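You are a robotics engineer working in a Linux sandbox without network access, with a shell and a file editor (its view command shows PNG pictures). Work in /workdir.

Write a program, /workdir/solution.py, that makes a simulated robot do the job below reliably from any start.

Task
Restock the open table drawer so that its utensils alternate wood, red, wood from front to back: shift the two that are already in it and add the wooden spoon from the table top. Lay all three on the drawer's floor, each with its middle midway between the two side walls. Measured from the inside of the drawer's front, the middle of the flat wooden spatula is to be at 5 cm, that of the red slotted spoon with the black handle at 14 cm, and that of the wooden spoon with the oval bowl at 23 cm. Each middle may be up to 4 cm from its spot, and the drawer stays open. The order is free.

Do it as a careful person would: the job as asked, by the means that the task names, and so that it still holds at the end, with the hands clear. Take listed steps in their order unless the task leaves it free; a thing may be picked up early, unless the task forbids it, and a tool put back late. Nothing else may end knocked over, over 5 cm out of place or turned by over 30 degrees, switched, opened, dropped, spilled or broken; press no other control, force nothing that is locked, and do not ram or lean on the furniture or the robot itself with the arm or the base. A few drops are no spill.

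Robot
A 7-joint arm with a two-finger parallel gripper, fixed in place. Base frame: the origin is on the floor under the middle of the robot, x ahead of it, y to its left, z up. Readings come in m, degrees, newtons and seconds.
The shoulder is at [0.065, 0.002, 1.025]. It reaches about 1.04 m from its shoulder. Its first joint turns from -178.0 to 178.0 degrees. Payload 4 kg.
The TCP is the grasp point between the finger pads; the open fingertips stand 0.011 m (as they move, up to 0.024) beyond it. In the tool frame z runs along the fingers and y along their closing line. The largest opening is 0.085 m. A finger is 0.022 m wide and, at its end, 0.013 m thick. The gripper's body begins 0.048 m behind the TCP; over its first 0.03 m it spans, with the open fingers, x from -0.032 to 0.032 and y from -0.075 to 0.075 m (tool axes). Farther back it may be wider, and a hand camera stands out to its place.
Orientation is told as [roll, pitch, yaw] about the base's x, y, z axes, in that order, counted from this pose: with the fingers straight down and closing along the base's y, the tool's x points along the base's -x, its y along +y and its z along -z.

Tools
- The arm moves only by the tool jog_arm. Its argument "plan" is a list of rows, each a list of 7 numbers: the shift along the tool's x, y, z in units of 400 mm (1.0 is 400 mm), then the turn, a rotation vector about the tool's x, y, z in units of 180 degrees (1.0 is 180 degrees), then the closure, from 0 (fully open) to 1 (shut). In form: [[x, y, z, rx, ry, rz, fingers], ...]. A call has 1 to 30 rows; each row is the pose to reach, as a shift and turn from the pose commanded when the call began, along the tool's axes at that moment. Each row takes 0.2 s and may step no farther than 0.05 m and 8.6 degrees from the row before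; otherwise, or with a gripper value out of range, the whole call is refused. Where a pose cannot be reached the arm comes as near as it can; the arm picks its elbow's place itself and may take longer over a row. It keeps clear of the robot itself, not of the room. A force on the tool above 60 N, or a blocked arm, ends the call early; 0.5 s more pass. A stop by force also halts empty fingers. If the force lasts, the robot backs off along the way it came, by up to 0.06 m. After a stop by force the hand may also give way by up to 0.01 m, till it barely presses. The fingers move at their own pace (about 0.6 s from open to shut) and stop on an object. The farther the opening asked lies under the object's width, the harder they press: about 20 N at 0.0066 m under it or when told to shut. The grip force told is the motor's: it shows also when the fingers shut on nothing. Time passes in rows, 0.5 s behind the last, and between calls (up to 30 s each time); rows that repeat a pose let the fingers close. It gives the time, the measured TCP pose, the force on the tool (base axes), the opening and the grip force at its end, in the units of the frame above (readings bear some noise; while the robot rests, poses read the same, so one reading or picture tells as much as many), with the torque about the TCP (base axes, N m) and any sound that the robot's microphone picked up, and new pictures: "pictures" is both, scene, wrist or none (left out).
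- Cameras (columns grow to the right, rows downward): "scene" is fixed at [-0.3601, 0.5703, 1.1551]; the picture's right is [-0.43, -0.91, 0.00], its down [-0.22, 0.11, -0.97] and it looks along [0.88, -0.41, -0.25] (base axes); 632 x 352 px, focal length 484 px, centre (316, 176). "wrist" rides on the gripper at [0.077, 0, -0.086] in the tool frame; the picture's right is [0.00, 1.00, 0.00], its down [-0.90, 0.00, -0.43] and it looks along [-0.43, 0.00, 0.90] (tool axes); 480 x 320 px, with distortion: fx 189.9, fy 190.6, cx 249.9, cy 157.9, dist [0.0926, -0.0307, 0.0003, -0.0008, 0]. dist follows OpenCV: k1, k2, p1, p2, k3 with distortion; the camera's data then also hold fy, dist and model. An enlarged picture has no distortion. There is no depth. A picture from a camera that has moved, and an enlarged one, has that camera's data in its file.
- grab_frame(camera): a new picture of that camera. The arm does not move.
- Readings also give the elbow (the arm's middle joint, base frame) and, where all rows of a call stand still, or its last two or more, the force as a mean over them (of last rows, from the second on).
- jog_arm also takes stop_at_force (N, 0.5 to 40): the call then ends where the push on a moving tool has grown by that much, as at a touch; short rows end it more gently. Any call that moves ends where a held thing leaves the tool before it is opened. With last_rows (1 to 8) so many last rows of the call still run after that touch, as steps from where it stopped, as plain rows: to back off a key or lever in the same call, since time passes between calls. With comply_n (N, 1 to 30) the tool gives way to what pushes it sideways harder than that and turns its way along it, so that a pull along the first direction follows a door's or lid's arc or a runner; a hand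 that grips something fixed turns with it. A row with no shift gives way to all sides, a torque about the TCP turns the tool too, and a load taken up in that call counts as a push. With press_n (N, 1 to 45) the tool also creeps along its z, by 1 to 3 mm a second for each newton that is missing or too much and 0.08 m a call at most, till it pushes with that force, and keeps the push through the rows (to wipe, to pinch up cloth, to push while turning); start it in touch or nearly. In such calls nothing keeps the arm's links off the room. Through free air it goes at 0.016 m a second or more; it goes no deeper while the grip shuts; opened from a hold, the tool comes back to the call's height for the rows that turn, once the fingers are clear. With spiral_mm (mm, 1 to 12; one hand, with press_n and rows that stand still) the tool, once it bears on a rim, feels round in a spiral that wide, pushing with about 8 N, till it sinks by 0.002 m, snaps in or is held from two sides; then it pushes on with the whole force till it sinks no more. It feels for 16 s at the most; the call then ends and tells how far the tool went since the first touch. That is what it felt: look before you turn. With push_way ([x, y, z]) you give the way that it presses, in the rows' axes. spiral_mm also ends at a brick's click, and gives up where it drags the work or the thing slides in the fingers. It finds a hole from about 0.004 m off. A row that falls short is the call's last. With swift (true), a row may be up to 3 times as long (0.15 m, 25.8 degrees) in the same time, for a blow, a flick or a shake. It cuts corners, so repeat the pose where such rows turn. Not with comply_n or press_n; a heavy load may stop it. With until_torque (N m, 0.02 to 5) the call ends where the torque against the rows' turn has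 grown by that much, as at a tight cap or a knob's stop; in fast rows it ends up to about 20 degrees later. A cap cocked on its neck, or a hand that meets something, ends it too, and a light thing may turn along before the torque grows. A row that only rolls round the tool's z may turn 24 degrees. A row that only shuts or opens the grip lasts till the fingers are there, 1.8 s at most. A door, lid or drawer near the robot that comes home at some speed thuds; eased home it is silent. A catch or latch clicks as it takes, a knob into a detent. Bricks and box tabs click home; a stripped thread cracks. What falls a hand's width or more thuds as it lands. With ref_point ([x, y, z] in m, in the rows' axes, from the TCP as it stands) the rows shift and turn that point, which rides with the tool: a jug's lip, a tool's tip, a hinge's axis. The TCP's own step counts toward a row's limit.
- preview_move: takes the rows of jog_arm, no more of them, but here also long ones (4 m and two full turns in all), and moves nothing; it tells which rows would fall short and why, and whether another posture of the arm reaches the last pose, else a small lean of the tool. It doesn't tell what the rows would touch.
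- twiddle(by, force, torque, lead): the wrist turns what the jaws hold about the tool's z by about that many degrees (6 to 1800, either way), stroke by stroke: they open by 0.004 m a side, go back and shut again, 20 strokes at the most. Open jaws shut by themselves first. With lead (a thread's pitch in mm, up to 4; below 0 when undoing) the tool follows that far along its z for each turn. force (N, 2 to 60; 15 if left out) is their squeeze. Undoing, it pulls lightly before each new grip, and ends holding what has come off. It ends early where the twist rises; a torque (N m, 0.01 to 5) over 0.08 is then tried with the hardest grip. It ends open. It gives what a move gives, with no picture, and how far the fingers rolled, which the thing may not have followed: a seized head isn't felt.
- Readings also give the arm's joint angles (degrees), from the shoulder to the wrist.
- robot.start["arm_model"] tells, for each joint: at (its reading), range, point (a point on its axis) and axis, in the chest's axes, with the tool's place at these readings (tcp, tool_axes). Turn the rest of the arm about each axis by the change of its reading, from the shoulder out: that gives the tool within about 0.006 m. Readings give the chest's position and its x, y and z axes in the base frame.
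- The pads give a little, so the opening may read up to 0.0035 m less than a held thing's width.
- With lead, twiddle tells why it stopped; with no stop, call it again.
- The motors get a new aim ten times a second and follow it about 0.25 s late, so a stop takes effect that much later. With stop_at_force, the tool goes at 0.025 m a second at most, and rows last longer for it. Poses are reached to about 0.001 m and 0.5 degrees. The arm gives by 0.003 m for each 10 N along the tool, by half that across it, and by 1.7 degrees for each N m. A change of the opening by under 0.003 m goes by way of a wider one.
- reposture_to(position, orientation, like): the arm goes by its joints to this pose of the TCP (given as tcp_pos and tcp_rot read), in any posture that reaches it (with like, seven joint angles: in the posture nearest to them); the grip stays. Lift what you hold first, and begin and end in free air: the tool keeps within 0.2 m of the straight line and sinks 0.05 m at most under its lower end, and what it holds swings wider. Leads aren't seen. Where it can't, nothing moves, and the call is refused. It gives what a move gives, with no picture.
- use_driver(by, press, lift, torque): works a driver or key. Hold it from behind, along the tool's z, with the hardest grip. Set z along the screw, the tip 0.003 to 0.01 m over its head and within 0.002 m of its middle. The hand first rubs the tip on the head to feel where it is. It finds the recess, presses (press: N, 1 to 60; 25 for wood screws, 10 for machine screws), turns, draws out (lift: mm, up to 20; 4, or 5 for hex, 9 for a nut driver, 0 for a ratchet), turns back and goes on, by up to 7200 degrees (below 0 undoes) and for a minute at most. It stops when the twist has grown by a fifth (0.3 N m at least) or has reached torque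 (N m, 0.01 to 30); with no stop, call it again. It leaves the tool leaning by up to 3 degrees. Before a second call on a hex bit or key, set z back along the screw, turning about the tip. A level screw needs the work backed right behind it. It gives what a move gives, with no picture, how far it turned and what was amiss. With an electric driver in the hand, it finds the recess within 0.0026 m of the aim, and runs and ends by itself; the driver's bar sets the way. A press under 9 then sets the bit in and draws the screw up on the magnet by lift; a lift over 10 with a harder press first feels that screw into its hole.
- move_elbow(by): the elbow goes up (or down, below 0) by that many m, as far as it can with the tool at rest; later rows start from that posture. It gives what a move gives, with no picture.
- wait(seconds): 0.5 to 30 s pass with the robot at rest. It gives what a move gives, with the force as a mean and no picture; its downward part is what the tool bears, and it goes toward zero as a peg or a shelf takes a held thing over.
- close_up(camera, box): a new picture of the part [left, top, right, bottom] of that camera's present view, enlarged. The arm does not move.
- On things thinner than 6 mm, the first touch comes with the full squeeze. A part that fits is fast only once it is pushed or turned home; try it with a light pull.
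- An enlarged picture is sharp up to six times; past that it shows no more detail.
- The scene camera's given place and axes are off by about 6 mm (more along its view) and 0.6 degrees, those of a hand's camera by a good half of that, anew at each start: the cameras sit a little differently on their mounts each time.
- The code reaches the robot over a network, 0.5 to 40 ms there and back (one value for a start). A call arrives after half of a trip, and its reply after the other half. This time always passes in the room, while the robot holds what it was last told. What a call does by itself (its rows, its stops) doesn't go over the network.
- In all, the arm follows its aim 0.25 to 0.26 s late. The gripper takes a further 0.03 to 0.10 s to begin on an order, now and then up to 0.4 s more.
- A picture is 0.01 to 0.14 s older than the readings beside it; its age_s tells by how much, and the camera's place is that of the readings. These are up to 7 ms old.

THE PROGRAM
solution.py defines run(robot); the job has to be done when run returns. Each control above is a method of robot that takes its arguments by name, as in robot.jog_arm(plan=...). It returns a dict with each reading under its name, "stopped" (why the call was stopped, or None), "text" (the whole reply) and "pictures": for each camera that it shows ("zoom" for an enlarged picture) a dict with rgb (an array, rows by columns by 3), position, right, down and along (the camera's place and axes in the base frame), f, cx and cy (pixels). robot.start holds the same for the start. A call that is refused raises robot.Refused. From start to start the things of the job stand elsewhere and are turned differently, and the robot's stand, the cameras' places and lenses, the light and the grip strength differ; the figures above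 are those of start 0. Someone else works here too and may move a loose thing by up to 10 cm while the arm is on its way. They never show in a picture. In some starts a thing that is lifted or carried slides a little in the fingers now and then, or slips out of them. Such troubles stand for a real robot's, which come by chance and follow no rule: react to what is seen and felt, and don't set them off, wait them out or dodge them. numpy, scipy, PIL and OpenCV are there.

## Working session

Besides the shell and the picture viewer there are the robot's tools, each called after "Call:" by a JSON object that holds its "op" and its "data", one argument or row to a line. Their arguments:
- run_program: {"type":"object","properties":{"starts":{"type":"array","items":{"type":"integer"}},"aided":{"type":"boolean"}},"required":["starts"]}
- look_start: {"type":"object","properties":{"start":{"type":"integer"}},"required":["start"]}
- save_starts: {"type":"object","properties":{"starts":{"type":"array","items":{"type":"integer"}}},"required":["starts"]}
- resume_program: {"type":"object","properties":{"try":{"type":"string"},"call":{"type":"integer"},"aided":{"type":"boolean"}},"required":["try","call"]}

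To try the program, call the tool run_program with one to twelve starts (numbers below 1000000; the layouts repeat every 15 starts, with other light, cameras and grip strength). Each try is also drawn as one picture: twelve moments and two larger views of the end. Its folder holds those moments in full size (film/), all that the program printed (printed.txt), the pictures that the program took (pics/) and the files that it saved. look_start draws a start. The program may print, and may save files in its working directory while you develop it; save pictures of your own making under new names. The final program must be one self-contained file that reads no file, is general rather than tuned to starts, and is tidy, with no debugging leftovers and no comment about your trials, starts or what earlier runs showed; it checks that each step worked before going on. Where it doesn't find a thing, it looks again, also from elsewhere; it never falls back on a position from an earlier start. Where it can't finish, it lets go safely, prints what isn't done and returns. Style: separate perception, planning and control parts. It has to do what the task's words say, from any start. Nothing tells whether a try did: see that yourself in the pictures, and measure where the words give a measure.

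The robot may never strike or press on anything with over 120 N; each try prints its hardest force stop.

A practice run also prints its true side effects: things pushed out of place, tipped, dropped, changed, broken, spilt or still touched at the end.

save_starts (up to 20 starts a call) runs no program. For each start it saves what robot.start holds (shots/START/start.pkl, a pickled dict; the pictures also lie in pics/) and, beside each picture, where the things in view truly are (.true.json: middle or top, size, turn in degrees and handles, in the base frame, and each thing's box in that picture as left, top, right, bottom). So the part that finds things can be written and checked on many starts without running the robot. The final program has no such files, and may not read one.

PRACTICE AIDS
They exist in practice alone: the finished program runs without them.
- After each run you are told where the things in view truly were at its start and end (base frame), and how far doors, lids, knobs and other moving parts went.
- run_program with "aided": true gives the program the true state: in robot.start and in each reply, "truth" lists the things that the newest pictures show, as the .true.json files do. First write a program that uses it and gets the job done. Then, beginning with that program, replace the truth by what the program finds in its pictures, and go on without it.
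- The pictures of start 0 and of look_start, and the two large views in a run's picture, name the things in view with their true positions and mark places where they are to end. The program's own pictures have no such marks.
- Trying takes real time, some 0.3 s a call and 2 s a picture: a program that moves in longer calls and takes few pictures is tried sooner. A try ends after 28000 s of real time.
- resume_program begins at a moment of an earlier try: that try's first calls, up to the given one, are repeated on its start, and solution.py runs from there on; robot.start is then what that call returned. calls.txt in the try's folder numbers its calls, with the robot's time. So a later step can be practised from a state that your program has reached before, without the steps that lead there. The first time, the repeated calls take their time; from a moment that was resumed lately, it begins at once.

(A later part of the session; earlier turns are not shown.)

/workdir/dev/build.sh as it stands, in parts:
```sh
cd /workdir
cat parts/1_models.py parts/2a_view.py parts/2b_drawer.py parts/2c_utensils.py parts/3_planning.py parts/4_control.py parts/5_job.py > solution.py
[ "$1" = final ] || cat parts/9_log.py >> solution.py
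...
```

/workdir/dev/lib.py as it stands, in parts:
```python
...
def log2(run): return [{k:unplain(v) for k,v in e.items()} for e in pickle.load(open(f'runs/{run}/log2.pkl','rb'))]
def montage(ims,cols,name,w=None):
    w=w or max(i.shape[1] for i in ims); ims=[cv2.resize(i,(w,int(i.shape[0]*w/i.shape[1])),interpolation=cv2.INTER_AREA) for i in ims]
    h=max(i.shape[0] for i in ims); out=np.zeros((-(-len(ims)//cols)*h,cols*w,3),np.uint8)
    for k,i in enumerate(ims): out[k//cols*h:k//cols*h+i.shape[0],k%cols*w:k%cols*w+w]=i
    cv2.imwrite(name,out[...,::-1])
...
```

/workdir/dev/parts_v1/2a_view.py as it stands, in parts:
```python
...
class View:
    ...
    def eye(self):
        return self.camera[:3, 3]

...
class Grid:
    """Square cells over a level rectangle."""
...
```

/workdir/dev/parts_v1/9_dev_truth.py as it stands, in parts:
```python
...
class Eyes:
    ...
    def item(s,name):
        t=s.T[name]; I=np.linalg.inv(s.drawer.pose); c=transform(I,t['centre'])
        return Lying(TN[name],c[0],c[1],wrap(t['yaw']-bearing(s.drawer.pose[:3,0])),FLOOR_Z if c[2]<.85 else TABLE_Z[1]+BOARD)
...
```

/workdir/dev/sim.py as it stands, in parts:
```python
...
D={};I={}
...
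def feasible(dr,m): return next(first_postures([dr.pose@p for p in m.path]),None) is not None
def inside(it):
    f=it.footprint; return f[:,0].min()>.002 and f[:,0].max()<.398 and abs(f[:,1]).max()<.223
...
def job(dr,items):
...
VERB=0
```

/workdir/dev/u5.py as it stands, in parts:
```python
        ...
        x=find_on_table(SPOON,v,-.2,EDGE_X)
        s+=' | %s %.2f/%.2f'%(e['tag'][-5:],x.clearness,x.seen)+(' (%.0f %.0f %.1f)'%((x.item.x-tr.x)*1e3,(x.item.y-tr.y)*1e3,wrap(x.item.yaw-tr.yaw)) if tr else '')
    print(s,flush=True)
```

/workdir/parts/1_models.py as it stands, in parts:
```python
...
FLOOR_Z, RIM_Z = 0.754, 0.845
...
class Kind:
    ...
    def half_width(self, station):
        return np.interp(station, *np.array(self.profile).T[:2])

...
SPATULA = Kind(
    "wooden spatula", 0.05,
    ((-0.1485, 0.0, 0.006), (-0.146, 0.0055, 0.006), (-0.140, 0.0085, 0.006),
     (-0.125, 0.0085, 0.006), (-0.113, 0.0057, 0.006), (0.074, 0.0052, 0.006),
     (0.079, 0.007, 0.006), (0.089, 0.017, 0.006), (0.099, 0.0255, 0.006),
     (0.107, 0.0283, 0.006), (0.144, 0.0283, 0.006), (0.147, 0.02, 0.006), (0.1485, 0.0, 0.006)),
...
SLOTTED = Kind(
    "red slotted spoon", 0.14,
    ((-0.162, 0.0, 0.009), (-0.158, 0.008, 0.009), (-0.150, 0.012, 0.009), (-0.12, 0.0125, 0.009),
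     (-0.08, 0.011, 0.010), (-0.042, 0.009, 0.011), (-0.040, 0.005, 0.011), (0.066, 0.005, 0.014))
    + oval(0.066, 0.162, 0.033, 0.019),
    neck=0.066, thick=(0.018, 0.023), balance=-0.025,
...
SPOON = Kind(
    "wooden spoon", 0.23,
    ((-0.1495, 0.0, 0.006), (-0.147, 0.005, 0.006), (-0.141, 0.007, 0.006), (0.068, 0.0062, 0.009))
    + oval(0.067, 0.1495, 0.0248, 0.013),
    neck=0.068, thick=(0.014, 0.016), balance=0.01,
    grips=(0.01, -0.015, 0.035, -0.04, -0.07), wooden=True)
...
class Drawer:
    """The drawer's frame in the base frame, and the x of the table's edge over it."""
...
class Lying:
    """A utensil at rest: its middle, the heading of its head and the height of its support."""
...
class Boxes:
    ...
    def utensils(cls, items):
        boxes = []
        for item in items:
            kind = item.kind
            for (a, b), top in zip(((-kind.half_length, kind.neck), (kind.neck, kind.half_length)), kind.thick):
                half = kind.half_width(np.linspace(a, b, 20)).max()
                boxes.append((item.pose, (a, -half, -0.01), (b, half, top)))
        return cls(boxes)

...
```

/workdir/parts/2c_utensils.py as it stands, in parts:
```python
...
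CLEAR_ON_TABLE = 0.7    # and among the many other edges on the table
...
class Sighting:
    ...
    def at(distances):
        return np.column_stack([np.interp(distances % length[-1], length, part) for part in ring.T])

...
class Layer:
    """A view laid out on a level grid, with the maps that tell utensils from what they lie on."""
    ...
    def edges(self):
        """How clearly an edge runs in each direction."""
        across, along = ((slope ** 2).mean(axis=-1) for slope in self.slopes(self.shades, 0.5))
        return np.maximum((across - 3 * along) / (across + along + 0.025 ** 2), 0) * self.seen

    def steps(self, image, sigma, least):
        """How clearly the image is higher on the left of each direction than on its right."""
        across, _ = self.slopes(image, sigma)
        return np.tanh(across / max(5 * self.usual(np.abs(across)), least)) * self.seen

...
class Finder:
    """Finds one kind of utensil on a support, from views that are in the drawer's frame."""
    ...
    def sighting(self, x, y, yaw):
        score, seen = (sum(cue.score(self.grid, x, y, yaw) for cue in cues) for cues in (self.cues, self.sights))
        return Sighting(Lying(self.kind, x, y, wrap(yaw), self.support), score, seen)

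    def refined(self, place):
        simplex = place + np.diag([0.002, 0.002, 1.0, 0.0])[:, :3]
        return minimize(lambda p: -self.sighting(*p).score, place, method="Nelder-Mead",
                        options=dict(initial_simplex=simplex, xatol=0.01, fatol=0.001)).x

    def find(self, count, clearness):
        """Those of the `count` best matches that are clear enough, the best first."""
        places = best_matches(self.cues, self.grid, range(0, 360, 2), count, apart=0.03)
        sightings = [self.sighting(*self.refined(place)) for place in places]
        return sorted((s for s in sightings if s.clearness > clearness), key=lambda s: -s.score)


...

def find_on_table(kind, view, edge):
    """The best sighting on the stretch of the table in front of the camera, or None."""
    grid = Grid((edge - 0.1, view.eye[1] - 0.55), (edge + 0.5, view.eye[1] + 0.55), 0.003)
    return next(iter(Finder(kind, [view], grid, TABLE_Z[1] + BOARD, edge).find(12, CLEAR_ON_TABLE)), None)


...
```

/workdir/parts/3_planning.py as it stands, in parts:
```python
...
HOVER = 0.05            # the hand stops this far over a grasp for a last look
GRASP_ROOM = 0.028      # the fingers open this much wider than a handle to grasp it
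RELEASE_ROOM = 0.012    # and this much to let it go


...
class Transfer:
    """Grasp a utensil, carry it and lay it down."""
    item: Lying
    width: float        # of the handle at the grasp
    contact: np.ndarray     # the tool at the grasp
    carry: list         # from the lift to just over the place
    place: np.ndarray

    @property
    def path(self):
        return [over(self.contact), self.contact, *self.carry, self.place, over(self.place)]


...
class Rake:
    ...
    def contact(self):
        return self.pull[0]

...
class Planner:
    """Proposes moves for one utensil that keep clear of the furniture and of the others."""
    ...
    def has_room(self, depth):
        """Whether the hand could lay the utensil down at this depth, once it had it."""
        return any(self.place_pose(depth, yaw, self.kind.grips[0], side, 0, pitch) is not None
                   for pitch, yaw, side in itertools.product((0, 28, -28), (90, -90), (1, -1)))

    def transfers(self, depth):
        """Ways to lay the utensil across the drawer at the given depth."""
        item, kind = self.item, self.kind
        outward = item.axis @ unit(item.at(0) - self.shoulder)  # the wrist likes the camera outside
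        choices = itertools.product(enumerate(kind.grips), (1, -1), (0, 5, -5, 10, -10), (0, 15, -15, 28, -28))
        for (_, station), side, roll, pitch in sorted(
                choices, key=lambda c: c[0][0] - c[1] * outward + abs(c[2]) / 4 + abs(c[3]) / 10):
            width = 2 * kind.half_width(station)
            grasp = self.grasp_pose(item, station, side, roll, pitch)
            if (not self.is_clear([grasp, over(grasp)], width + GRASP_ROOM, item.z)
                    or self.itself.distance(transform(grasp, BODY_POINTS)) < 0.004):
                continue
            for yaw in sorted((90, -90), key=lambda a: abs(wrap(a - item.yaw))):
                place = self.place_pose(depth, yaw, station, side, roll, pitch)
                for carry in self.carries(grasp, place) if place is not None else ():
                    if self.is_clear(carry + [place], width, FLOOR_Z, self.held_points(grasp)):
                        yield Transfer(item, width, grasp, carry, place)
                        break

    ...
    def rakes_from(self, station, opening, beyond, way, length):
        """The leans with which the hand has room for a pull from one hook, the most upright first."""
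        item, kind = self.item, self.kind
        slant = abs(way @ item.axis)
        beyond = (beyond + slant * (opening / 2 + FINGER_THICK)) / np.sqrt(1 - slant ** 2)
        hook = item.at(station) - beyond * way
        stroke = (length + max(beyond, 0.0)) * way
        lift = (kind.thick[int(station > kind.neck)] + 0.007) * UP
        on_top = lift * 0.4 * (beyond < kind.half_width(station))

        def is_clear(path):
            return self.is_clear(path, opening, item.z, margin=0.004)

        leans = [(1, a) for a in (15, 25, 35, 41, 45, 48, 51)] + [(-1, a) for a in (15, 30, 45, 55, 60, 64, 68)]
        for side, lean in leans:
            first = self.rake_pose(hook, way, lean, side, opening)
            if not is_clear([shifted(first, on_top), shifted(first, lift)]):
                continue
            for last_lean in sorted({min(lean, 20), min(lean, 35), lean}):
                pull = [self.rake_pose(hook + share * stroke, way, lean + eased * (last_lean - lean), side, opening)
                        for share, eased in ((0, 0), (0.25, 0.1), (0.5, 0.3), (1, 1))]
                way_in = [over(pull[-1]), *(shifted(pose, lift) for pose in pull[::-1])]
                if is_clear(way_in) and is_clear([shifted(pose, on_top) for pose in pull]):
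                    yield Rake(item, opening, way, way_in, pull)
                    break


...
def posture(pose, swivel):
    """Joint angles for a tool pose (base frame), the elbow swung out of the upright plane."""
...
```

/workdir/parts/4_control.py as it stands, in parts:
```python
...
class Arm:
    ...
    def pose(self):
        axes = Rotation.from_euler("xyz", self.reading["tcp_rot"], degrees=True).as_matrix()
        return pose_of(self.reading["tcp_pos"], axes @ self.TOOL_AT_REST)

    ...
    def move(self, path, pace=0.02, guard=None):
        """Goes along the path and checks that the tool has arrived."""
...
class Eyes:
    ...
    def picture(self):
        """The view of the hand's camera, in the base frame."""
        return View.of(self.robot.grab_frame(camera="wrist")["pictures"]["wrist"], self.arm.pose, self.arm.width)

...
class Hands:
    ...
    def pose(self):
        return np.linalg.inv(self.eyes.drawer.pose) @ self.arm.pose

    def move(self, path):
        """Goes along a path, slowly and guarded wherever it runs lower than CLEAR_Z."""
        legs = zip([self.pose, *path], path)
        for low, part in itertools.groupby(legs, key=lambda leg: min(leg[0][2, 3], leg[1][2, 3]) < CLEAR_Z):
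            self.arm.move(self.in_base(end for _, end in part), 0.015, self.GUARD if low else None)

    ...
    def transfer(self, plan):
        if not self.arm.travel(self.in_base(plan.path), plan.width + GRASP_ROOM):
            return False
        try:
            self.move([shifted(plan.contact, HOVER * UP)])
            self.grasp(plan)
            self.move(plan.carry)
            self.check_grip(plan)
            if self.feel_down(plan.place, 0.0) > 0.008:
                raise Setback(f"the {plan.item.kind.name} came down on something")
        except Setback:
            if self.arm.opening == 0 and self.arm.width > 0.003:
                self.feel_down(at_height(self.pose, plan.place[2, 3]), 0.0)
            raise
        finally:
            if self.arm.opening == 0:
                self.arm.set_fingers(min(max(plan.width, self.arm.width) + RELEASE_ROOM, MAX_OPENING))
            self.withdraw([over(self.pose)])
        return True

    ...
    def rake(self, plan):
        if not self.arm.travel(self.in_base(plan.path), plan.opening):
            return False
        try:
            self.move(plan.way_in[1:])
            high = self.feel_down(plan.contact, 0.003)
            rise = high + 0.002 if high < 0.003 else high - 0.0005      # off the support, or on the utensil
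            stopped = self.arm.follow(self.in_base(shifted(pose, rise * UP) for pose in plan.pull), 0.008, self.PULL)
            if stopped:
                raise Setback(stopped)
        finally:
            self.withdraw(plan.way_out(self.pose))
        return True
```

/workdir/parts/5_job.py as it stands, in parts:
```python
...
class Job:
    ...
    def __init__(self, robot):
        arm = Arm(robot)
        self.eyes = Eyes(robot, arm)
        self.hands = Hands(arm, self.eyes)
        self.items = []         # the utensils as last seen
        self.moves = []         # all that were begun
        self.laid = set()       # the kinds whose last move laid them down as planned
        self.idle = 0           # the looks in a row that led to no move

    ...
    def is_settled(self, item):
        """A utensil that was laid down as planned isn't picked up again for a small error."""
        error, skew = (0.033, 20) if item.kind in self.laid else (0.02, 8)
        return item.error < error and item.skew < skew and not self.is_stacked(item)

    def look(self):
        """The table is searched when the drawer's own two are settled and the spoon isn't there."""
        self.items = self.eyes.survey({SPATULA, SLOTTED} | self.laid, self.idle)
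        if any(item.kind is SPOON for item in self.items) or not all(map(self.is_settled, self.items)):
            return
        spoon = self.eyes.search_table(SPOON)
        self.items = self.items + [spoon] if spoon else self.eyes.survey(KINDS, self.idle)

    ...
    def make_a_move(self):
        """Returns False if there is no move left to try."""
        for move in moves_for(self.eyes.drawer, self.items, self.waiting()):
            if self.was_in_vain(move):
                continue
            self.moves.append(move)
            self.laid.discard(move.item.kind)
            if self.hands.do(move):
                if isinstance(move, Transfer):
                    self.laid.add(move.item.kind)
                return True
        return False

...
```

```bash
cd /workdir && python3 dev/w3.py 012_start73 012_start65 012_start69 012_start77 | cut -c1-100; cat > dev/p5.py <<'E'
exec(open('dev/sim.py').read())
dr=Drawer(D[4],.286)
oth=[Lying(SPATULA,.055,0,-90,FLOOR_Z),Lying(SLOTTED,.138,0,-90,FLOOR_Z)]
for it in (Lying(SPOON,.189,-.036,106,FLOOR_Z),Lying(SPOON,.19,.04,-90,FLOOR_Z)):
    t=time.process_time()
    for k,m in enumerate(Planner(dr,it,oth).transfers(.23)):
        P=[dr.pose@p for p in m.path]
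        j=np.array([posture(p,0) for p in P])
        print(k,feasible(dr,m),m.contact[:3,2:].T.round(2).tolist(),m.place[:3,2:].T.round(2).tolist(),j[:,3:].min(0).round(),j[:,3:].max(0).round(),'%.0f'%(time.process_time()-t))
        if k>22: break
E
python3 dev/p5.py
```

```text
012_start73 53.3 wooden spatula [0. 0.] 0.61 0.64 0.45806122
012_start73 189.0 red slotted spoon [0. 0.] 0.81 0.58 0.38090196
012_start73 249.2 wooden spoon [ 0.003 -1.   ] 0.87 0.79 0.46335378
012_start65 52.1 wooden spatula [ 2.e-03 -3.e+00] 0.08 0.1 0.6349788
012_start65 90.0 wooden spatula [-0.001  0.   ] 0.82 0.76 0.49793193
012_start65 202.5 red slotted spoon [0.003 0.   ] 0.77 0.66 0.44954535
012_start65 260.8 wooden spoon [ 0.003 -1.   ] 0.72 0.54 0.66559076
012_start69 54.7 wooden spatula [0. 1.] 0.61 0.59 0.5133602
012_start69 151.7 red slotted spoon [-0.001 -1.   ] 0.74 0.3 0.5482898
012_start69 212.5 wooden spoon [ 0.002 -1.   ] 0.82 0.68 0.5213243
012_start69 264.4 wooden spoon [-0.001  1.   ] 0.82 0.7 0.50371253
012_start69 313.0 wooden spoon [0.002 0.   ] 0.83 0.7 0.48726428
012_start69 367.5 wooden spoon [0.004 1.   ] 0.71 0.71 0.40642402
012_start77 36.1 wooden spatula [0. 1.] 0.56 0.56 0.5428921
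012_start77 143.2 red slotted spoon [0. 0.] 0.82 0.65 0.4050633
012_start77 184.0 red slotted spoon [-0.001  0.   ] 0.82 0.64 0.4050633
012_start77 245.0 wooden spoon [0. 0.] 0.85 0.74 0.52238655
012_start77 301.9 wooden spoon [ 0. -1.] 0.72 0.68 0.4110685
012_start77 351.3 wooden spoon [ 0.002 -1.   ] 0.72 0.66 0.42967874
0 True [[-0.0, 0.26, -0.97], [0.19, 0.03, 0.78]] [[0.33, 0.26, -0.91], [0.22, -0.02, 0.79]] [43. -9. 29.  7.] [77. 24. 72. 33.] 0
1 True [[-0.0, 0.26, -0.97], [0.19, 0.05, 0.78]] [[0.33, 0.26, -0.91], [0.22, 0.01, 0.79]] [33. -8. 33.  8.] [71. 23. 77. 31.] 1
2 True [[0.08, 0.26, -0.96], [0.19, 0.02, 0.78]] [[0.33, 0.26, -0.91], [0.22, -0.02, 0.79]] [48. -3. 29.  7.] [77. 24. 66. 28.] 2
3 True [[-0.08, 0.26, -0.96], [0.19, 0.02, 0.78]] [[0.25, 0.26, -0.93], [0.21, -0.02, 0.79]] [ 37. -14.  32.  17.] [75. 13. 77. 37.] 2
4 True [[-0.0, 0.47, -0.88], [0.19, 0.02, 0.78]] [[0.3, 0.47, -0.83], [0.21, -0.02, 0.79]] [ 66. -31.   5. -10.] [93. 43. 48. 57.] 3
5 True [[-0.0, 0.26, -0.97], [0.19, 0.03, 0.78]] [[0.33, 0.26, -0.91], [0.22, -0.02, 0.79]] [  43.   -9.   29. -173.] [  77.   24.   72. -147.] 4
6 True [[-0.0, 0.26, -0.97], [0.19, 0.0, 0.78]] [[0.33, 0.26, -0.91], [0.22, -0.04, 0.79]] [ 51. -10.  26.   5.] [83. 27. 68. 35.] 5
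7 True [[0.08, 0.26, -0.96], [0.19, 0.05, 0.78]] [[0.33, 0.26, -0.91], [0.22, 0.01, 0.79]] [39. -2. 33.  8.] [71. 23. 71. 27.] 5
8 True [[-0.08, 0.26, -0.96], [0.19, 0.05, 0.78]] [[0.25, 0.26, -0.93], [0.21, 0.01, 0.79]] [ 25. -13.  35.  17.] [69. 12. 83. 34.] 6
9 True [[-0.0, 0.47, -0.88], [0.19, 0.05, 0.78]] [[0.3, 0.47, -0.83], [0.22, 0.0, 0.79]] [ 60. -28.   8.   4.] [87. 28. 51. 51.] 7
10 True [[0.17, 0.26, -0.95], [0.19, 0.02, 0.78]] [[0.33, 0.26, -0.91], [0.22, -0.02, 0.79]] [53.  3. 29.  7.] [77. 24. 62. 24.] 8
11 True [[0.08, 0.47, -0.88], [0.19, 0.02, 0.78]] [[0.3, 0.47, -0.83], [0.21, -0.02, 0.79]] [ 70. -26.   5. -10.] [93. 43. 43. 52.] 8
12 True [[-0.08, 0.47, -0.88], [0.19, 0.02, 0.78]] [[0.23, 0.47, -0.85], [0.21, -0.02, 0.79]] [ 62. -35.   8.  35.] [90. -3. 53. 59.] 9
13 True [[-0.0, 0.26, -0.97], [0.19, 0.05, 0.78]] [[0.33, 0.26, -0.91], [0.22, 0.01, 0.79]] [  33.   -8.   33. -172.] [  71.   23.   77. -149.] 10
14 True [[0.08, 0.26, -0.96], [0.19, 0.02, 0.78]] [[0.33, 0.26, -0.91], [0.22, -0.02, 0.79]] [  48.   -3.   29. -173.] [  77.   24.   66. -152.] 11
15 True [[-0.08, 0.26, -0.96], [0.19, 0.02, 0.78]] [[0.25, 0.26, -0.93], [0.21, -0.02, 0.79]] [  37.  -14.   32. -163.] [  75.   13.   77. -143.] 11
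16 True [[0.17, 0.0, -0.98], [0.19, 0.0, 0.78]] [[0.34, 0.0, -0.94], [0.22, -0.04, 0.79]] [26.  9. 54.  8.] [62. 23. 90. 22.] 12
17 True [[-0.0, 0.47, -0.88], [0.19, 0.02, 0.78]] [[0.3, 0.47, -0.83], [0.21, -0.02, 0.79]] [  66.  -31.    5. -171.] [ 93.  43.  48. 170.] 13
18 True [[0.08, 0.26, -0.96], [0.19, -0.0, 0.78]] [[0.33, 0.26, -0.91], [0.22, -0.04, 0.79]] [56. -4. 26.  5.] [83. 27. 63. 30.] 14
19 True [[-0.08, 0.26, -0.96], [0.19, -0.0, 0.78]] [[0.25, 0.26, -0.93], [0.21, -0.04, 0.79]] [ 46. -15.  28.  17.] [81. 14. 73. 39.] 15
20 True [[-0.0, 0.47, -0.88], [0.19, -0.0, 0.78]] [[0.3, 0.47, -0.83], [0.21, -0.05, 0.79]] [ 72. -36.   2. -49.] [98. 83. 46. 62.] 15
21 True [[0.17, 0.26, -0.95], [0.19, 0.05, 0.78]] [[0.33, 0.26, -0.91], [0.22, 0.01, 0.79]] [44.  3. 33.  8.] [71. 23. 66. 23.] 16
22 True [[0.08, 0.47, -0.88], [0.19, 0.04, 0.78]] [[0.3, 0.47, -0.83], [0.22, 0.0, 0.79]] [ 64. -22.   8.   4.] [87. 28. 45. 47.] 17
23 True [[-0.08, 0.47, -0.88], [0.19, 0.04, 0.78]] [[0.23, 0.47, -0.85], [0.21, 0.0, 0.79]] [ 56. -32.  11.  33.] [85. -2. 56. 54.] 17
```

View /workdir/dev/v.png

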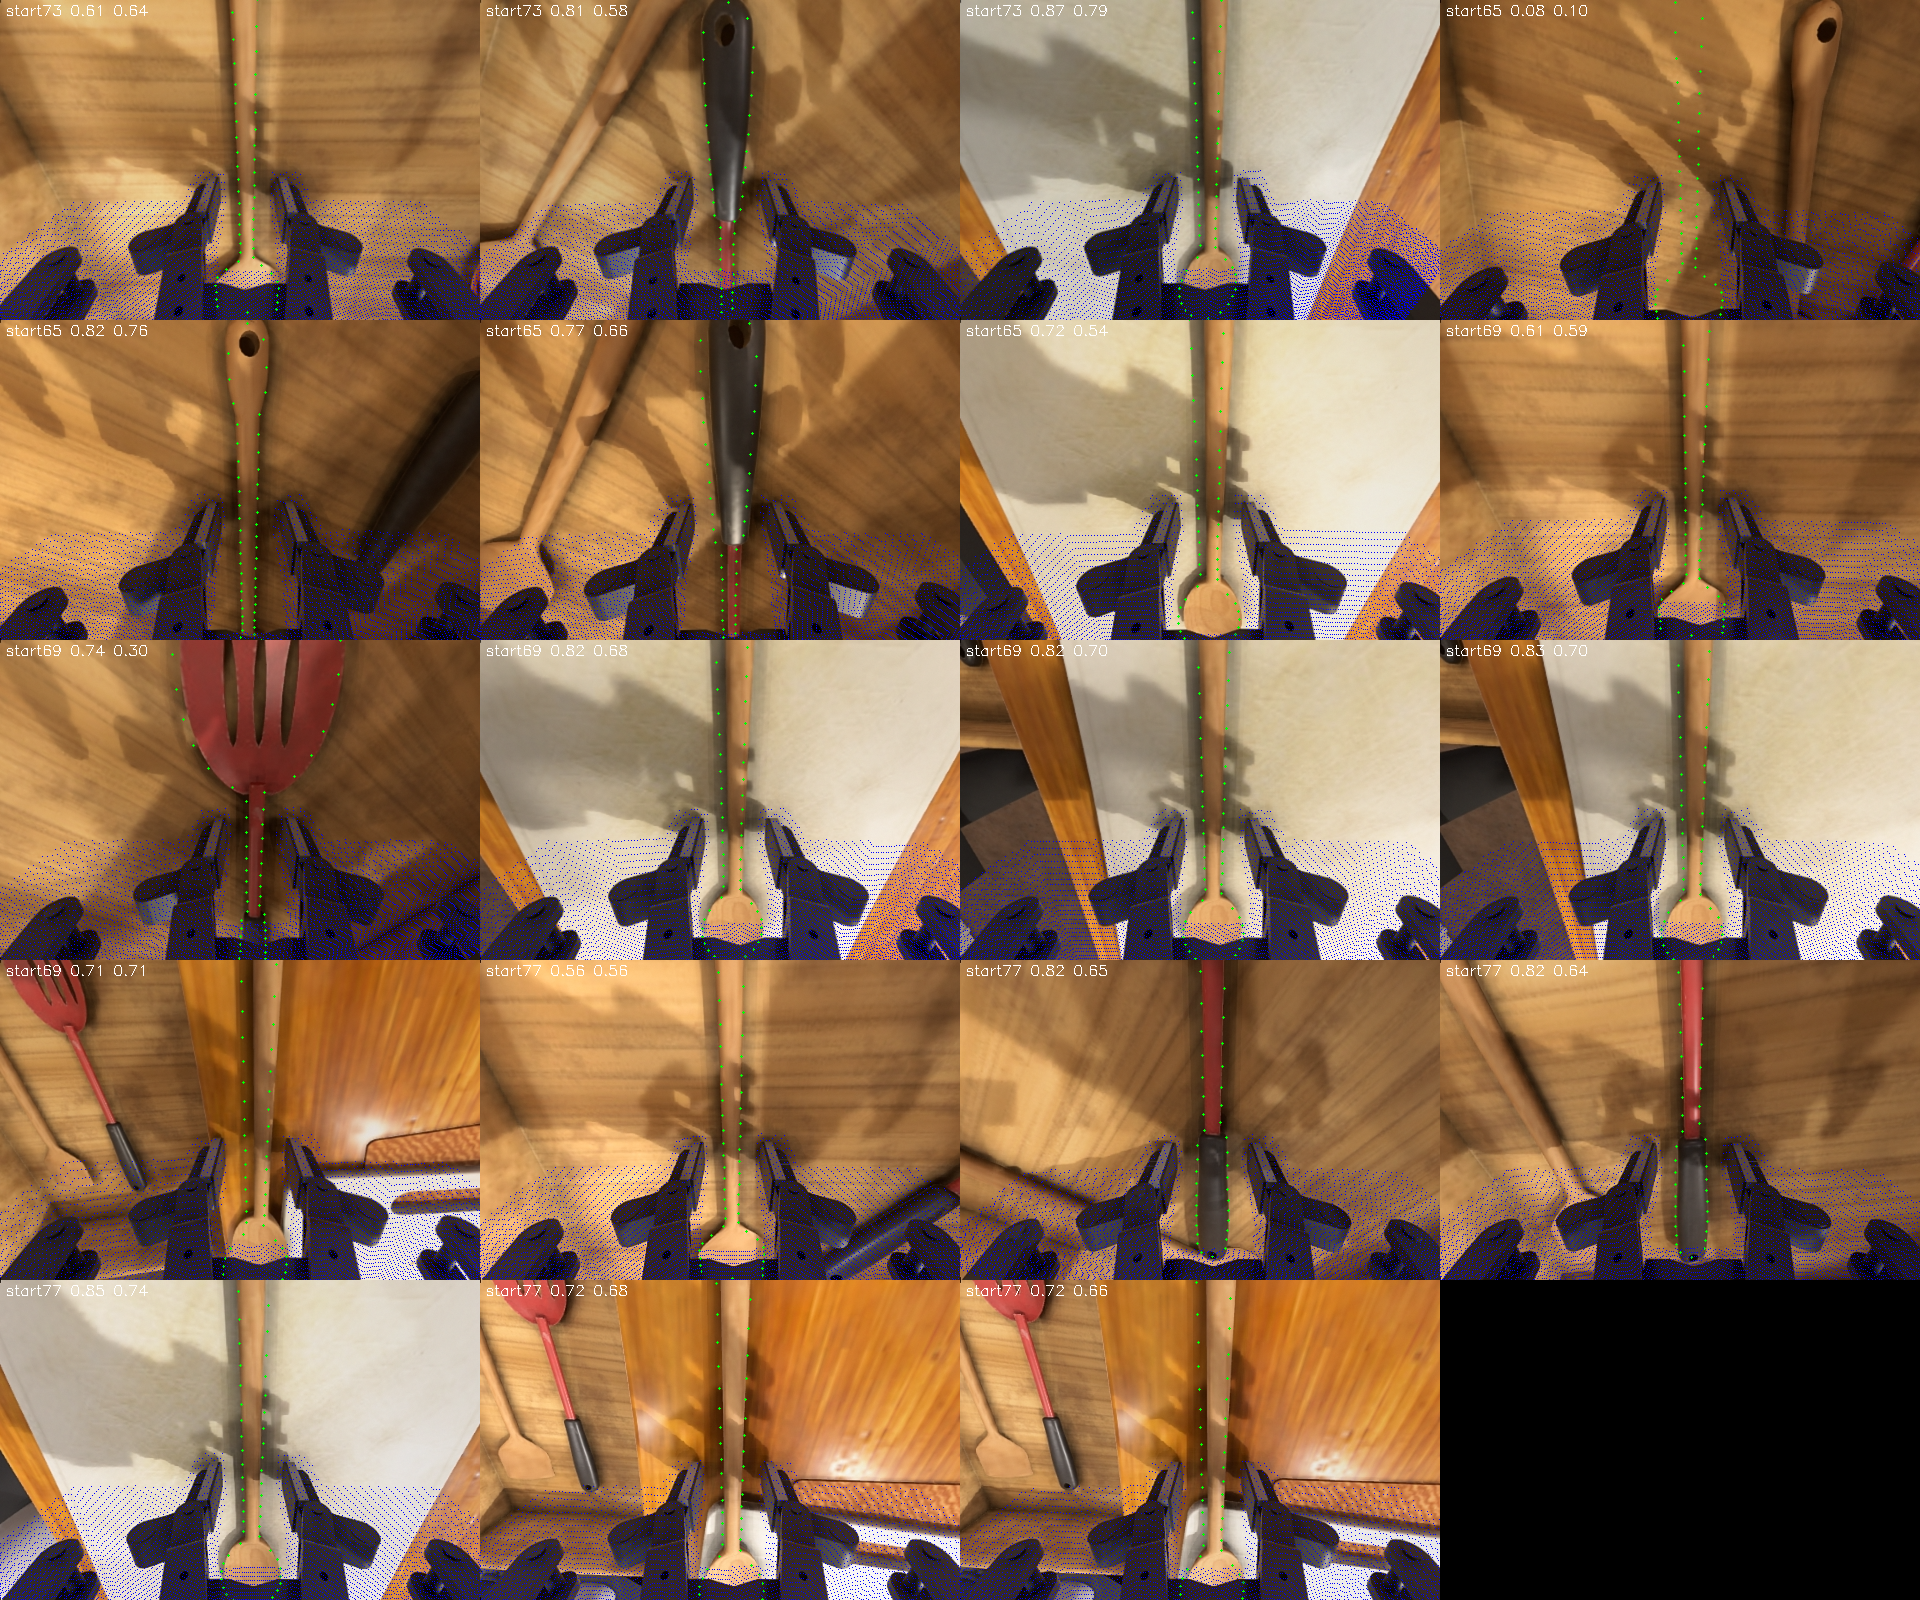

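```bash
cd /workdir && grep -h find_on_table runs/012_start{69,77}/dbg.txt; echo; grep -h find_on_table runs/01[12]_start*/dbg.txt | sed 's/.*>c//; s/ (.*//' | sort | awk '{print $NF}' | uniq -c | head -30; cat > dev/p5.py <<'E'
exec(open('dev/sim.py').read()); VERB=1
dr=Drawer(D[4],.286)
oth=[Lying(SPATULA,.055,0,-90,FLOOR_Z),Lying(SLOTTED,.138,0,-90,FLOOR_Z)]
for it in (Lying(SPOON,.189,-.036,106,FLOOR_Z),Lying(SPOON,.268,.035,-98,FLOOR_Z)):
    print(Planner(dr,it,oth).has_room(.23))
    print(job(dr,oth+[it]))
E
python3 dev/p5.py
```

```text
190 find_on_table  -> <den spoon 0.461 -0.263 -89.5 z0.911>c0.83/0.92 (2.8s)
196 find_on_table  -> <den spoon 0.458 -0.262 -89.7 z0.911>c0.85/1.00 (3.0s)
240 find_on_table  -> <den spoon 0.403 -0.250 -87.0 z0.911>c0.83/0.86 (2.7s)
246 find_on_table  -> <den spoon 0.403 -0.256 -87.3 z0.911>c0.91/1.00 (2.7s)
292 find_on_table  -> <den spoon 0.404 -0.254 -87.1 z0.911>c0.88/0.78 (2.4s)
297 find_on_table  -> <den spoon 0.403 -0.257 -87.2 z0.911>c0.88/1.00 (2.6s)
346 find_on_table  -> <den spoon 0.319 -0.000 -92.4 z0.911>c0.89/1.00 (2.3s)
350 find_on_table  -> <den spoon 0.317 0.002 -92.6 z0.911>c0.89/1.00 (2.6s)
217 find_on_table  -> <den spoon 0.460 -0.262 -90.0 z0.911>c0.86/0.91 (3.2s)
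224 find_on_table  -> <den spoon 0.462 -0.262 -90.7 z0.911>c0.92/1.00 (3.5s)
278 find_on_table  -> <den spoon 0.352 0.001 -83.8 z0.911>c0.88/0.93 (2.6s)
282 find_on_table  -> <den spoon 0.351 0.000 -84.3 z0.911>c0.88/1.00 (3.3s)
331 find_on_table  -> <den spoon 0.352 -0.001 -83.8 z0.911>c0.86/1.00 (1.9s)
336 find_on_table  -> <den spoon 0.351 -0.001 -83.8 z0.911>c0.86/1.00 (2.0s)

      1 0.71/0.76
      1 0.74/0.77
      1 0.77/1.00
      1 0.79/0.91
      1 0.79/1.00
      1 0.83/0.86
      1 0.83/0.92
      1 0.83/1.00
      1 0.84/0.99
      1 0.85/0.97
      1 0.85/1.00
      1 0.86/0.77
      2 0.86/0.80
      1 0.86/0.91
      2 0.86/0.99
      2 0.86/1.00
      1 0.87/0.80
      1 0.87/0.83
      1 0.87/0.85
      2 0.87/1.00
      1 0.88/0.77
      1 0.88/0.78
      2 0.88/0.80
      1 0.88/0.85
      1 0.88/0.86
      1 0.88/0.93
      4 0.88/1.00
      1 0.89/0.86
      2 0.89/1.00
      2 0.90/1.00
True
   Rake wooden spoon 0.189 -0.036 106 0.0 [[0.259, -0.0, -0.966], [0.219, -0.031, 0.78]] [[0.259, -0.0, -0.966], [0.162, -0.031, 0.78]] 2.9s
   Rake wooden spatula 0.055 0.000 -90 0.055 [[-0.259, 0.0, -0.966], [0.028, -0.015, 0.776]] [[-0.259, 0.0, -0.966], [0.079, -0.015, 0.776]] 6.8s
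   Transfer wooden spatula 0.091 -0.000 -91  [[0.0, 0.0, -1.0], [0.091, -0.01, 0.778]] [[-0.342, -0.0, -0.94], [0.066, -0.01, 0.786]] 1.9s
   Rake wooden spatula 0.058 -0.000 -90 0.055 [[-0.259, 0.0, -0.966], [0.031, -0.015, 0.776]] [[-0.259, 0.0, -0.966], [0.082, -0.015, 0.776]] 6.6s
("opPp FAIL [('spatula', np.float64(0.094), np.float64(-0.0), -91), ('d spoon', 0.138, 0, -90), ('n spoon', np.float64(0.155), np.float64(-0.046), 106)]", 25.268811375)
True
   Rake wooden spoon 0.268 0.035 -98 0.055 [[0.656, -0.0, -0.755], [0.291, 0.025, 0.776]] [[0.574, -0.0, -0.819], [0.226, 0.025, 0.776]] 1.6s
   Rake wooden spoon 0.221 0.039 -92 0.055 [[0.423, -0.0, -0.906], [0.247, 0.029, 0.776]] [[0.342, -0.0, -0.94], [0.194, 0.029, 0.776]] 1.9s
   Transfer red slotted spoon 0.138 0.000 -90  [[0.087, 0.0, -0.996], [0.137, 0.015, 0.779]] [[0.0, 0.0, -1.0], [0.14, -0.015, 0.779]] 33.2s
("ooL FAIL [('spatula', 0.055, 0, -90), ('d spoon', np.float64(0.141), np.float64(-0.0), 90), ('n spoon', np.float64(0.184), np.float64(0.04), -90)]", 33.151763990999996)
```

```bash
cd /workdir && grep -B3 -e 'c0.7[0-9]/' runs/01[12]_start*/dbg.txt | grep find_on_table | cut -c1-140; python3 - <<'E'
def sub(f,a,b):
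    s=open(f).read(); assert s.count(a)==1,(f,a,s.count(a)); open(f,'w').write(s.replace(a,b))
sub('parts/1_models.py','''            for (a, b), top in zip(((-kind.half_length, kind.neck), (kind.neck, kind.half_length)), kind.thick):
                half = kind.half_width(np.linspace(a, b, 20)).max()
                boxes.append((item.pose, (a, -half, -0.01), (b, half, top)))
''','''            cuts = (-kind.half_length, -0.04, kind.neck, kind.half_length)
            for a, b in zip(cuts, cuts[1:]):
                half = kind.half_width(np.linspace(a, b, 20)).max()
                boxes.append((item.pose, (a, -half, -0.01), (b, half, kind.top(b))))
''')
sub('parts/1_models.py','''    @property
    def half_length(self):''','''    def top(self, station):
        return self.thick[int(station > self.neck)]

    @property
    def half_length(self):''')
sub('parts/3_planning.py','(kind.thick[int(station > kind.neck)] + 0.007)','(kind.top(station) + 0.007)')
sub('parts/3_planning.py','''GRASP_ROOM = 0.028      # the fingers open this much wider than a handle to grasp it
RELEASE_ROOM = 0.012    # and this much to let it go
''','''GRASP_ROOMS = (0.028, 0.014)    # the fingers open this much wider than a handle to grasp it
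RELEASE_ROOM = 0.012            # and this much to let it go
''')
sub('parts/3_planning.py','''    width: float        # of the handle at the grasp
    contact: np.ndarray     # the tool at the grasp
    carry: list         # from the lift to just over the place
''','''    width: float            # of the handle at the grasp
    opening: float          # of the fingers on their way to it
    contact: np.ndarray     # the tool at the grasp
    carry: list             # from the lift to just over the place
''')
sub('parts/3_planning.py','''        for (_, station), side, roll, pitch in sorted(
                choices, key=lambda c: c[0][0] - c[1] * outward + abs(c[2]) / 4 + abs(c[3]) / 10):
''','''        choices = sorted(choices, key=lambda c: c[0][0] - c[1] * outward + abs(c[2]) / 4 + abs(c[3]) / 10)
        for room, ((_, station), side, roll, pitch) in itertools.product(GRASP_ROOMS, choices):
''')
sub('parts/3_planning.py','width + GRASP_ROOM, item.z)','width + room, item.z)')
sub('parts/3_planning.py','Transfer(item, width, grasp, carry, place)','Transfer(item, width, width + room, grasp, carry, place)')
sub('parts/4_control.py','plan.width + GRASP_ROOM)','plan.opening)')
sub('parts/2c_utensils.py','''def find_on_table(kind, view, edge):''','''def find_on_table(kind, view, edge, clearness):''')
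sub('parts/2c_utensils.py','find(12, CLEAR_ON_TABLE)','find(12, clearness)')
s=open('parts/5_job.py').read()
s=s.replace('''        self.laid = set()       # the kinds whose last move laid them down as planned
''','''        self.inside = {SPATULA, SLOTTED}    # the kinds that should be in the drawer by now
''')
s=s.replace('''        """A utensil that was laid down as planned isn't picked up again for a small error."""
        error, skew = (0.033, 20) if item.kind in self.laid else (0.02, 8)
''','''        """A utensil that has been carried isn't picked up again for a small error."""
        moves = [move for move in self.moves if move.item.kind is item.kind]
        error, skew = (0.033, 20) if moves and isinstance(moves[-1], Transfer) else (0.02, 8)
''')
s=s.replace('{SPATULA, SLOTTED} | self.laid','self.inside')
s=s.replace('''            self.laid.discard(move.item.kind)
''','')
s=s.replace('''                if isinstance(move, Transfer):
                    self.laid.add(move.item.kind)
''','''                if isinstance(move, Transfer):
                    self.inside.add(move.item.kind)
''')
open('parts/5_job.py','w').write(s)
E
python3 dev/p5.py
```

```text
runs/012_start65/dbg.txt:239 find_on_table  -> <den spoon 0.459 -0.262 -89.8 z0.911>c0.74/0.77 (2.7s)
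runs/012_start65/dbg.txt:245 find_on_table  -> <den spoon 0.456 -0.265 -89.7 z0.911>c0.77/1.00 (2.6s)
runs/012_start74/dbg.txt:251 find_on_table  -> <den spoon 0.460 -0.256 -89.3 z0.911>c0.71/0.76 (2.9s)
runs/012_start74/dbg.txt:256 find_on_table  -> <den spoon 0.459 -0.262 -89.8 z0.911>c0.79/1.00 (3.0s)
runs/012_start74/dbg.txt:299 find_on_table  -> <den spoon 0.459 -0.256 -89.5 z0.911>c0.79/0.91 (2.4s)
True
   Transfer wooden spoon 0.189 -0.036 106 0.04084401913875598 [[0.0, 0.0, -1.0], [0.186, -0.026, 0.778]] [[0.342, -0.0, -0.94], [0.218, 0.01, 0.786]] 0.7s
('O', 0.7383408810000003)
True
   Rake wooden spoon 0.268 0.035 -98 0.055 [[0.656, -0.0, -0.755], [0.291, 0.025, 0.776]] [[0.574, -0.0, -0.819], [0.226, 0.025, 0.776]] 2.9s
   Rake wooden spoon 0.221 0.039 -92 0.055 [[0.423, -0.0, -0.906], [0.247, 0.029, 0.776]] [[0.342, -0.0, -0.94], [0.194, 0.029, 0.776]] 3.0s
   Transfer wooden spoon 0.184 0.040 -90 0.04065263157894737 [[0.001, 0.259, -0.966], [0.184, 0.0, 0.78]] [[0.33, 0.259, -0.908], [0.218, -0.041, 0.788]] 0.9s
('ooO', 2.96235463)
```

```bash
cd /workdir && cat > dev/w4.py <<'E'
exec(open('dev/lib.py').read())
ims=[]
for run in sorted(glob.glob('runs/01[12]_start*')):
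    run=run[5:]
    for j,e in enumerate([e for e in log2(run) if e['tag']=='find_on_table'][:2]):
        kind,view,edge=e['args'][:3]
        grid = Grid((edge - 0.1, view.eye[1] - 0.55), (edge + 0.5, view.eye[1] + 0.55), 0.003)
        l=Layer(view,grid,.921,edge)
        it=Lying(SPOON,.46,-.262,-90,.911)
        def v(p,im=l.vivid): return np.median(map_coordinates(im,((np.array(p)[:,:2]-grid.low)/.003).T,order=1))
        sp=v([it.at(s) for s in np.linspace(-.1,.05,20)]); bw=v([it.at(s) for s in np.linspace(.085,.13,20)])
        bd=v([it.at(s)+(.05,0,0) for s in np.linspace(-.1,.1,20)])
        on=l.seen&(grid.xy[...,0]>edge)
        if j: print(run,'handle %.2f bowl %.2f board %.2f  median %.2f pct10/25/75/90'%(sp,bw,bd,np.median(l.vivid[on])),np.percentile(l.vivid[on],[10,25,75,90]).round(2))
        if run[-2:] in ('65','74','62'): ims.append(view.picture['rgb'])
montage(ims,3,'dev/v.png',480)
E
python3 dev/w4.py
```

```text
011_start61 handle 0.70 bowl 0.64 board 0.11  median 1.02 pct10/25/75/90 [0.09 0.13 1.4  1.59]
011_start62 handle 0.84 bowl 0.68 board 0.18  median 0.27 pct10/25/75/90 [0.13 0.16 1.32 1.6 ]
011_start63 handle 0.58 bowl 0.51 board 0.06  median 0.14 pct10/25/75/90 [0.   0.02 1.18 1.41]
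011_start64 handle 0.71 bowl 0.62 board 0.10  median 0.23 pct10/25/75/90 [0.06 0.09 1.28 1.52]
011_start70 handle 0.73 bowl 0.60 board 0.11  median 0.20 pct10/25/75/90 [0.06 0.08 1.23 1.48]
011_start75 handle 0.68 bowl 0.62 board 0.00  median 0.23 pct10/25/75/90 [0.   0.01 1.29 1.52]
012_start65 handle 0.73 bowl 0.80 board 0.22  median 1.14 pct10/25/75/90 [0.19 0.25 1.52 1.74]
012_start66 handle 0.77 bowl 0.68 board 0.16  median 0.25 pct10/25/75/90 [0.1  0.13 1.3  1.55]
012_start67 handle 0.71 bowl 0.61 board 0.10  median 0.21 pct10/25/75/90 [0.06 0.08 1.25 1.5 ]
012_start68 handle 0.64 bowl 0.63 board 0.13  median 1.05 pct10/25/75/90 [0.09 0.14 1.4  1.59]
012_start69 handle 0.73 bowl 0.71 board 0.21  median 1.21 pct10/25/75/90 [0.16 0.24 1.48 1.68]
012_start71 handle 0.58 bowl 0.56 board 0.04  median 0.97 pct10/25/75/90 [0.   0.05 1.34 1.53]
012_start72 handle 0.67 bowl 0.65 board 0.08  median 0.25 pct10/25/75/90 [0.03 0.08 1.3  1.53]
012_start73 handle 0.73 bowl 0.61 board 0.15  median 1.13 pct10/25/75/90 [0.1  0.17 1.41 1.62]
012_start74 handle 0.79 bowl 0.76 board 0.22  median 1.16 pct10/25/75/90 [0.2  0.24 1.52 1.71]
012_start76 handle 0.74 bowl 0.69 board 0.18  median 1.06 pct10/25/75/90 [0.13 0.18 1.45 1.65]
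012_start77 handle 0.71 bowl 0.66 board 0.11  median 0.24 pct10/25/75/90 [0.06 0.1  1.3  1.54]
012_start78 handle 0.59 bowl 0.48 board 0.02  median 0.12 pct10/25/75/90 [-0.02 -0.01  1.13  1.36]
```

View /workdir/dev/v.png

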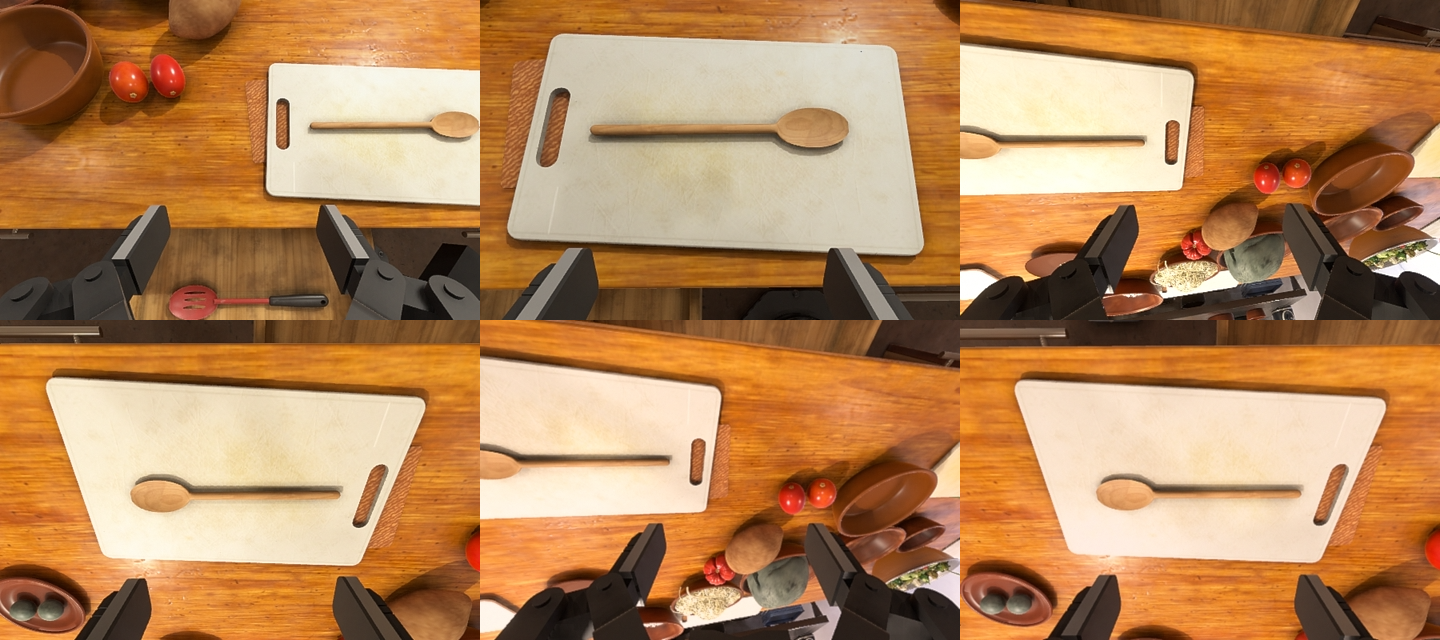

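```bash
cd /workdir && cat > dev/w5.py <<'E'
exec(open('dev/lib.py').read())
E=[]
for run in sorted(glob.glob('runs/01[012]_start*')):
    for e in log2(run[5:]):
        if e['tag']=='find_on_table' and e['args'][1].tool is not None: E.append((run[-2:],e['args'][1],e['args'][2 if len(e['args'])==3 else 4]))
E=E[int(sys.argv[1])::2]
old=Layer.outline_maps
def variant(off,w):
    def f(self,kind):
        if off is None: return old(self,kind)
        c=np.percentile(self.vivid[self.seen],90)-off
        return (self.edges()+self.steps(-np.maximum(np.abs(self.vivid-c),w),0.7,0.04))/2
    return f
V=[(None,0),(.75,0),(.75,.15),(.65,.15),(.75,.25)]
R=[]
for run,view,edge in E:
    grid = Grid((edge - 0.1, view.eye[1] - 0.55), (edge + 0.5, view.eye[1] + 0.55), 0.003)
    Layer.outline_maps=old
    F=Finder(SPOON,[view],grid,.911,edge); S=F.find(12,0.3)
    true=next((s for s in S if s.clearness>.7),None)
    false=[s for s in S if true is None or abs(s.item.x-true.item.x)>.025]
    row=[]
    for v in V:
        Layer.outline_maps=variant(*v); F=Finder(SPOON,[view],grid,.911,edge)
        c=lambda s:F.sighting(*F.refined(np.array([s.item.x,s.item.y,s.item.yaw]))).clearness
        row.append((c(true) if true else np.nan,max([c(s) for s in false[:5]]+[0])))
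    R.append(row); print(run,' '.join('%.2f/%.2f'%r for r in row),flush=True)
R=np.array(R); print('min true',np.nanmin(R[...,0],0).round(2),'mean',np.nanmean(R[...,0],0).round(2),'max false',R[...,1].max(0).round(2),'mean',R[...,1].mean(0).round(2))
E
python3 dev/w5.py 0 > dev/a.txt & python3 dev/w5.py 1 > dev/b.txt; wait; head -8 dev/a.txt; grep -h -e ^65 -e ^74 -e ^77 -e min dev/a.txt dev/b.txt
```

```text
50 0.88/0.53 0.90/0.53 0.91/0.54 0.91/0.53 0.90/0.54
60 nan/0.57 nan/0.52 nan/0.54 nan/0.52 nan/0.53
60 nan/0.46 nan/0.46 nan/0.47 nan/0.46 nan/0.48
60 0.93/0.46 0.94/0.46 0.94/0.46 0.94/0.46 0.95/0.47
60 0.89/0.57 0.87/0.57 0.87/0.58 0.84/0.58 0.84/0.58
60 0.88/0.56 0.87/0.57 0.85/0.57 0.82/0.58 0.81/0.57
61 0.88/0.57 0.88/0.44 0.90/0.45 0.90/0.43 0.89/0.45
62 0.84/0.45 0.85/0.45 0.87/0.45 0.87/0.43 0.88/0.45
65 0.74/0.52 0.85/0.46 0.86/0.46 0.86/0.45 0.88/0.47
74 0.71/0.48 0.85/0.42 0.88/0.44 0.88/0.42 0.89/0.45
74 0.79/0.47 0.85/0.43 0.88/0.44 0.87/0.43 0.88/0.45
77 0.86/0.47 0.86/0.44 0.88/0.45 0.88/0.42 0.90/0.45
77 0.88/0.48 0.83/0.44 0.85/0.44 0.76/0.42 0.86/0.44
77 0.86/0.00 0.80/0.00 0.81/0.00 0.71/0.00 0.82/0.00
min true [0.71 0.62 0.63 0.38 0.65] mean [0.86 0.86 0.88 0.86 0.88] max false [0.58 0.57 0.58 0.58 0.58] mean [0.48 0.45 0.46 0.45 0.46]
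65 0.77/0.48 0.89/0.45 0.90/0.47 0.90/0.46 0.90/0.49
74 0.79/0.69 0.88/0.61 0.89/0.62 0.89/0.54 0.89/0.63
74 0.88/0.46 0.92/0.45 0.92/0.45 0.92/0.44 0.92/0.44
77 0.92/0.44 0.92/0.44 0.92/0.44 0.92/0.43 0.91/0.41
77 0.88/0.51 0.84/0.50 0.85/0.51 0.76/0.51 0.85/0.51
77 0.86/0.00 0.78/0.00 0.79/0.00 0.69/0.00 0.80/0.00
min true [0.77 0.6  0.61 0.41 0.63] mean [0.9  0.9  0.9  0.89 0.9 ] max false [0.69 0.9  0.91 0.91 0.9 ] mean [0.49 0.49 0.5  0.49 0.49]
```

```bash
cd /workdir && cat dev/a.txt dev/b.txt | grep -v min | awk '{split($2,a,"/"); split($6,b,"/"); if ((b[1]!="nan" && b[1]<0.83) || b[2]>0.6) print}'
```

```text
60 0.88/0.56 0.87/0.57 0.85/0.57 0.82/0.58 0.81/0.57
69 0.89/0.55 0.62/0.47 0.63/0.50 0.38/0.48 0.65/0.48
77 0.86/0.00 0.80/0.00 0.81/0.00 0.71/0.00 0.82/0.00
61 0.90/0.61 0.91/0.61 0.91/0.62 0.92/0.61 0.92/0.64
69 0.88/0.50 0.90/0.90 0.91/0.91 0.91/0.91 0.90/0.90
69 0.89/0.00 0.60/0.00 0.61/0.00 0.41/0.00 0.63/0.00
73 0.90/0.60 0.90/0.60 0.91/0.62 0.92/0.61 0.92/0.63
74 0.79/0.69 0.88/0.61 0.89/0.62 0.89/0.54 0.89/0.63
76 0.92/0.62 0.92/0.62 0.93/0.63 0.93/0.62 0.93/0.64
77 0.86/0.00 0.78/0.00 0.79/0.00 0.69/0.00 0.80/0.00
```

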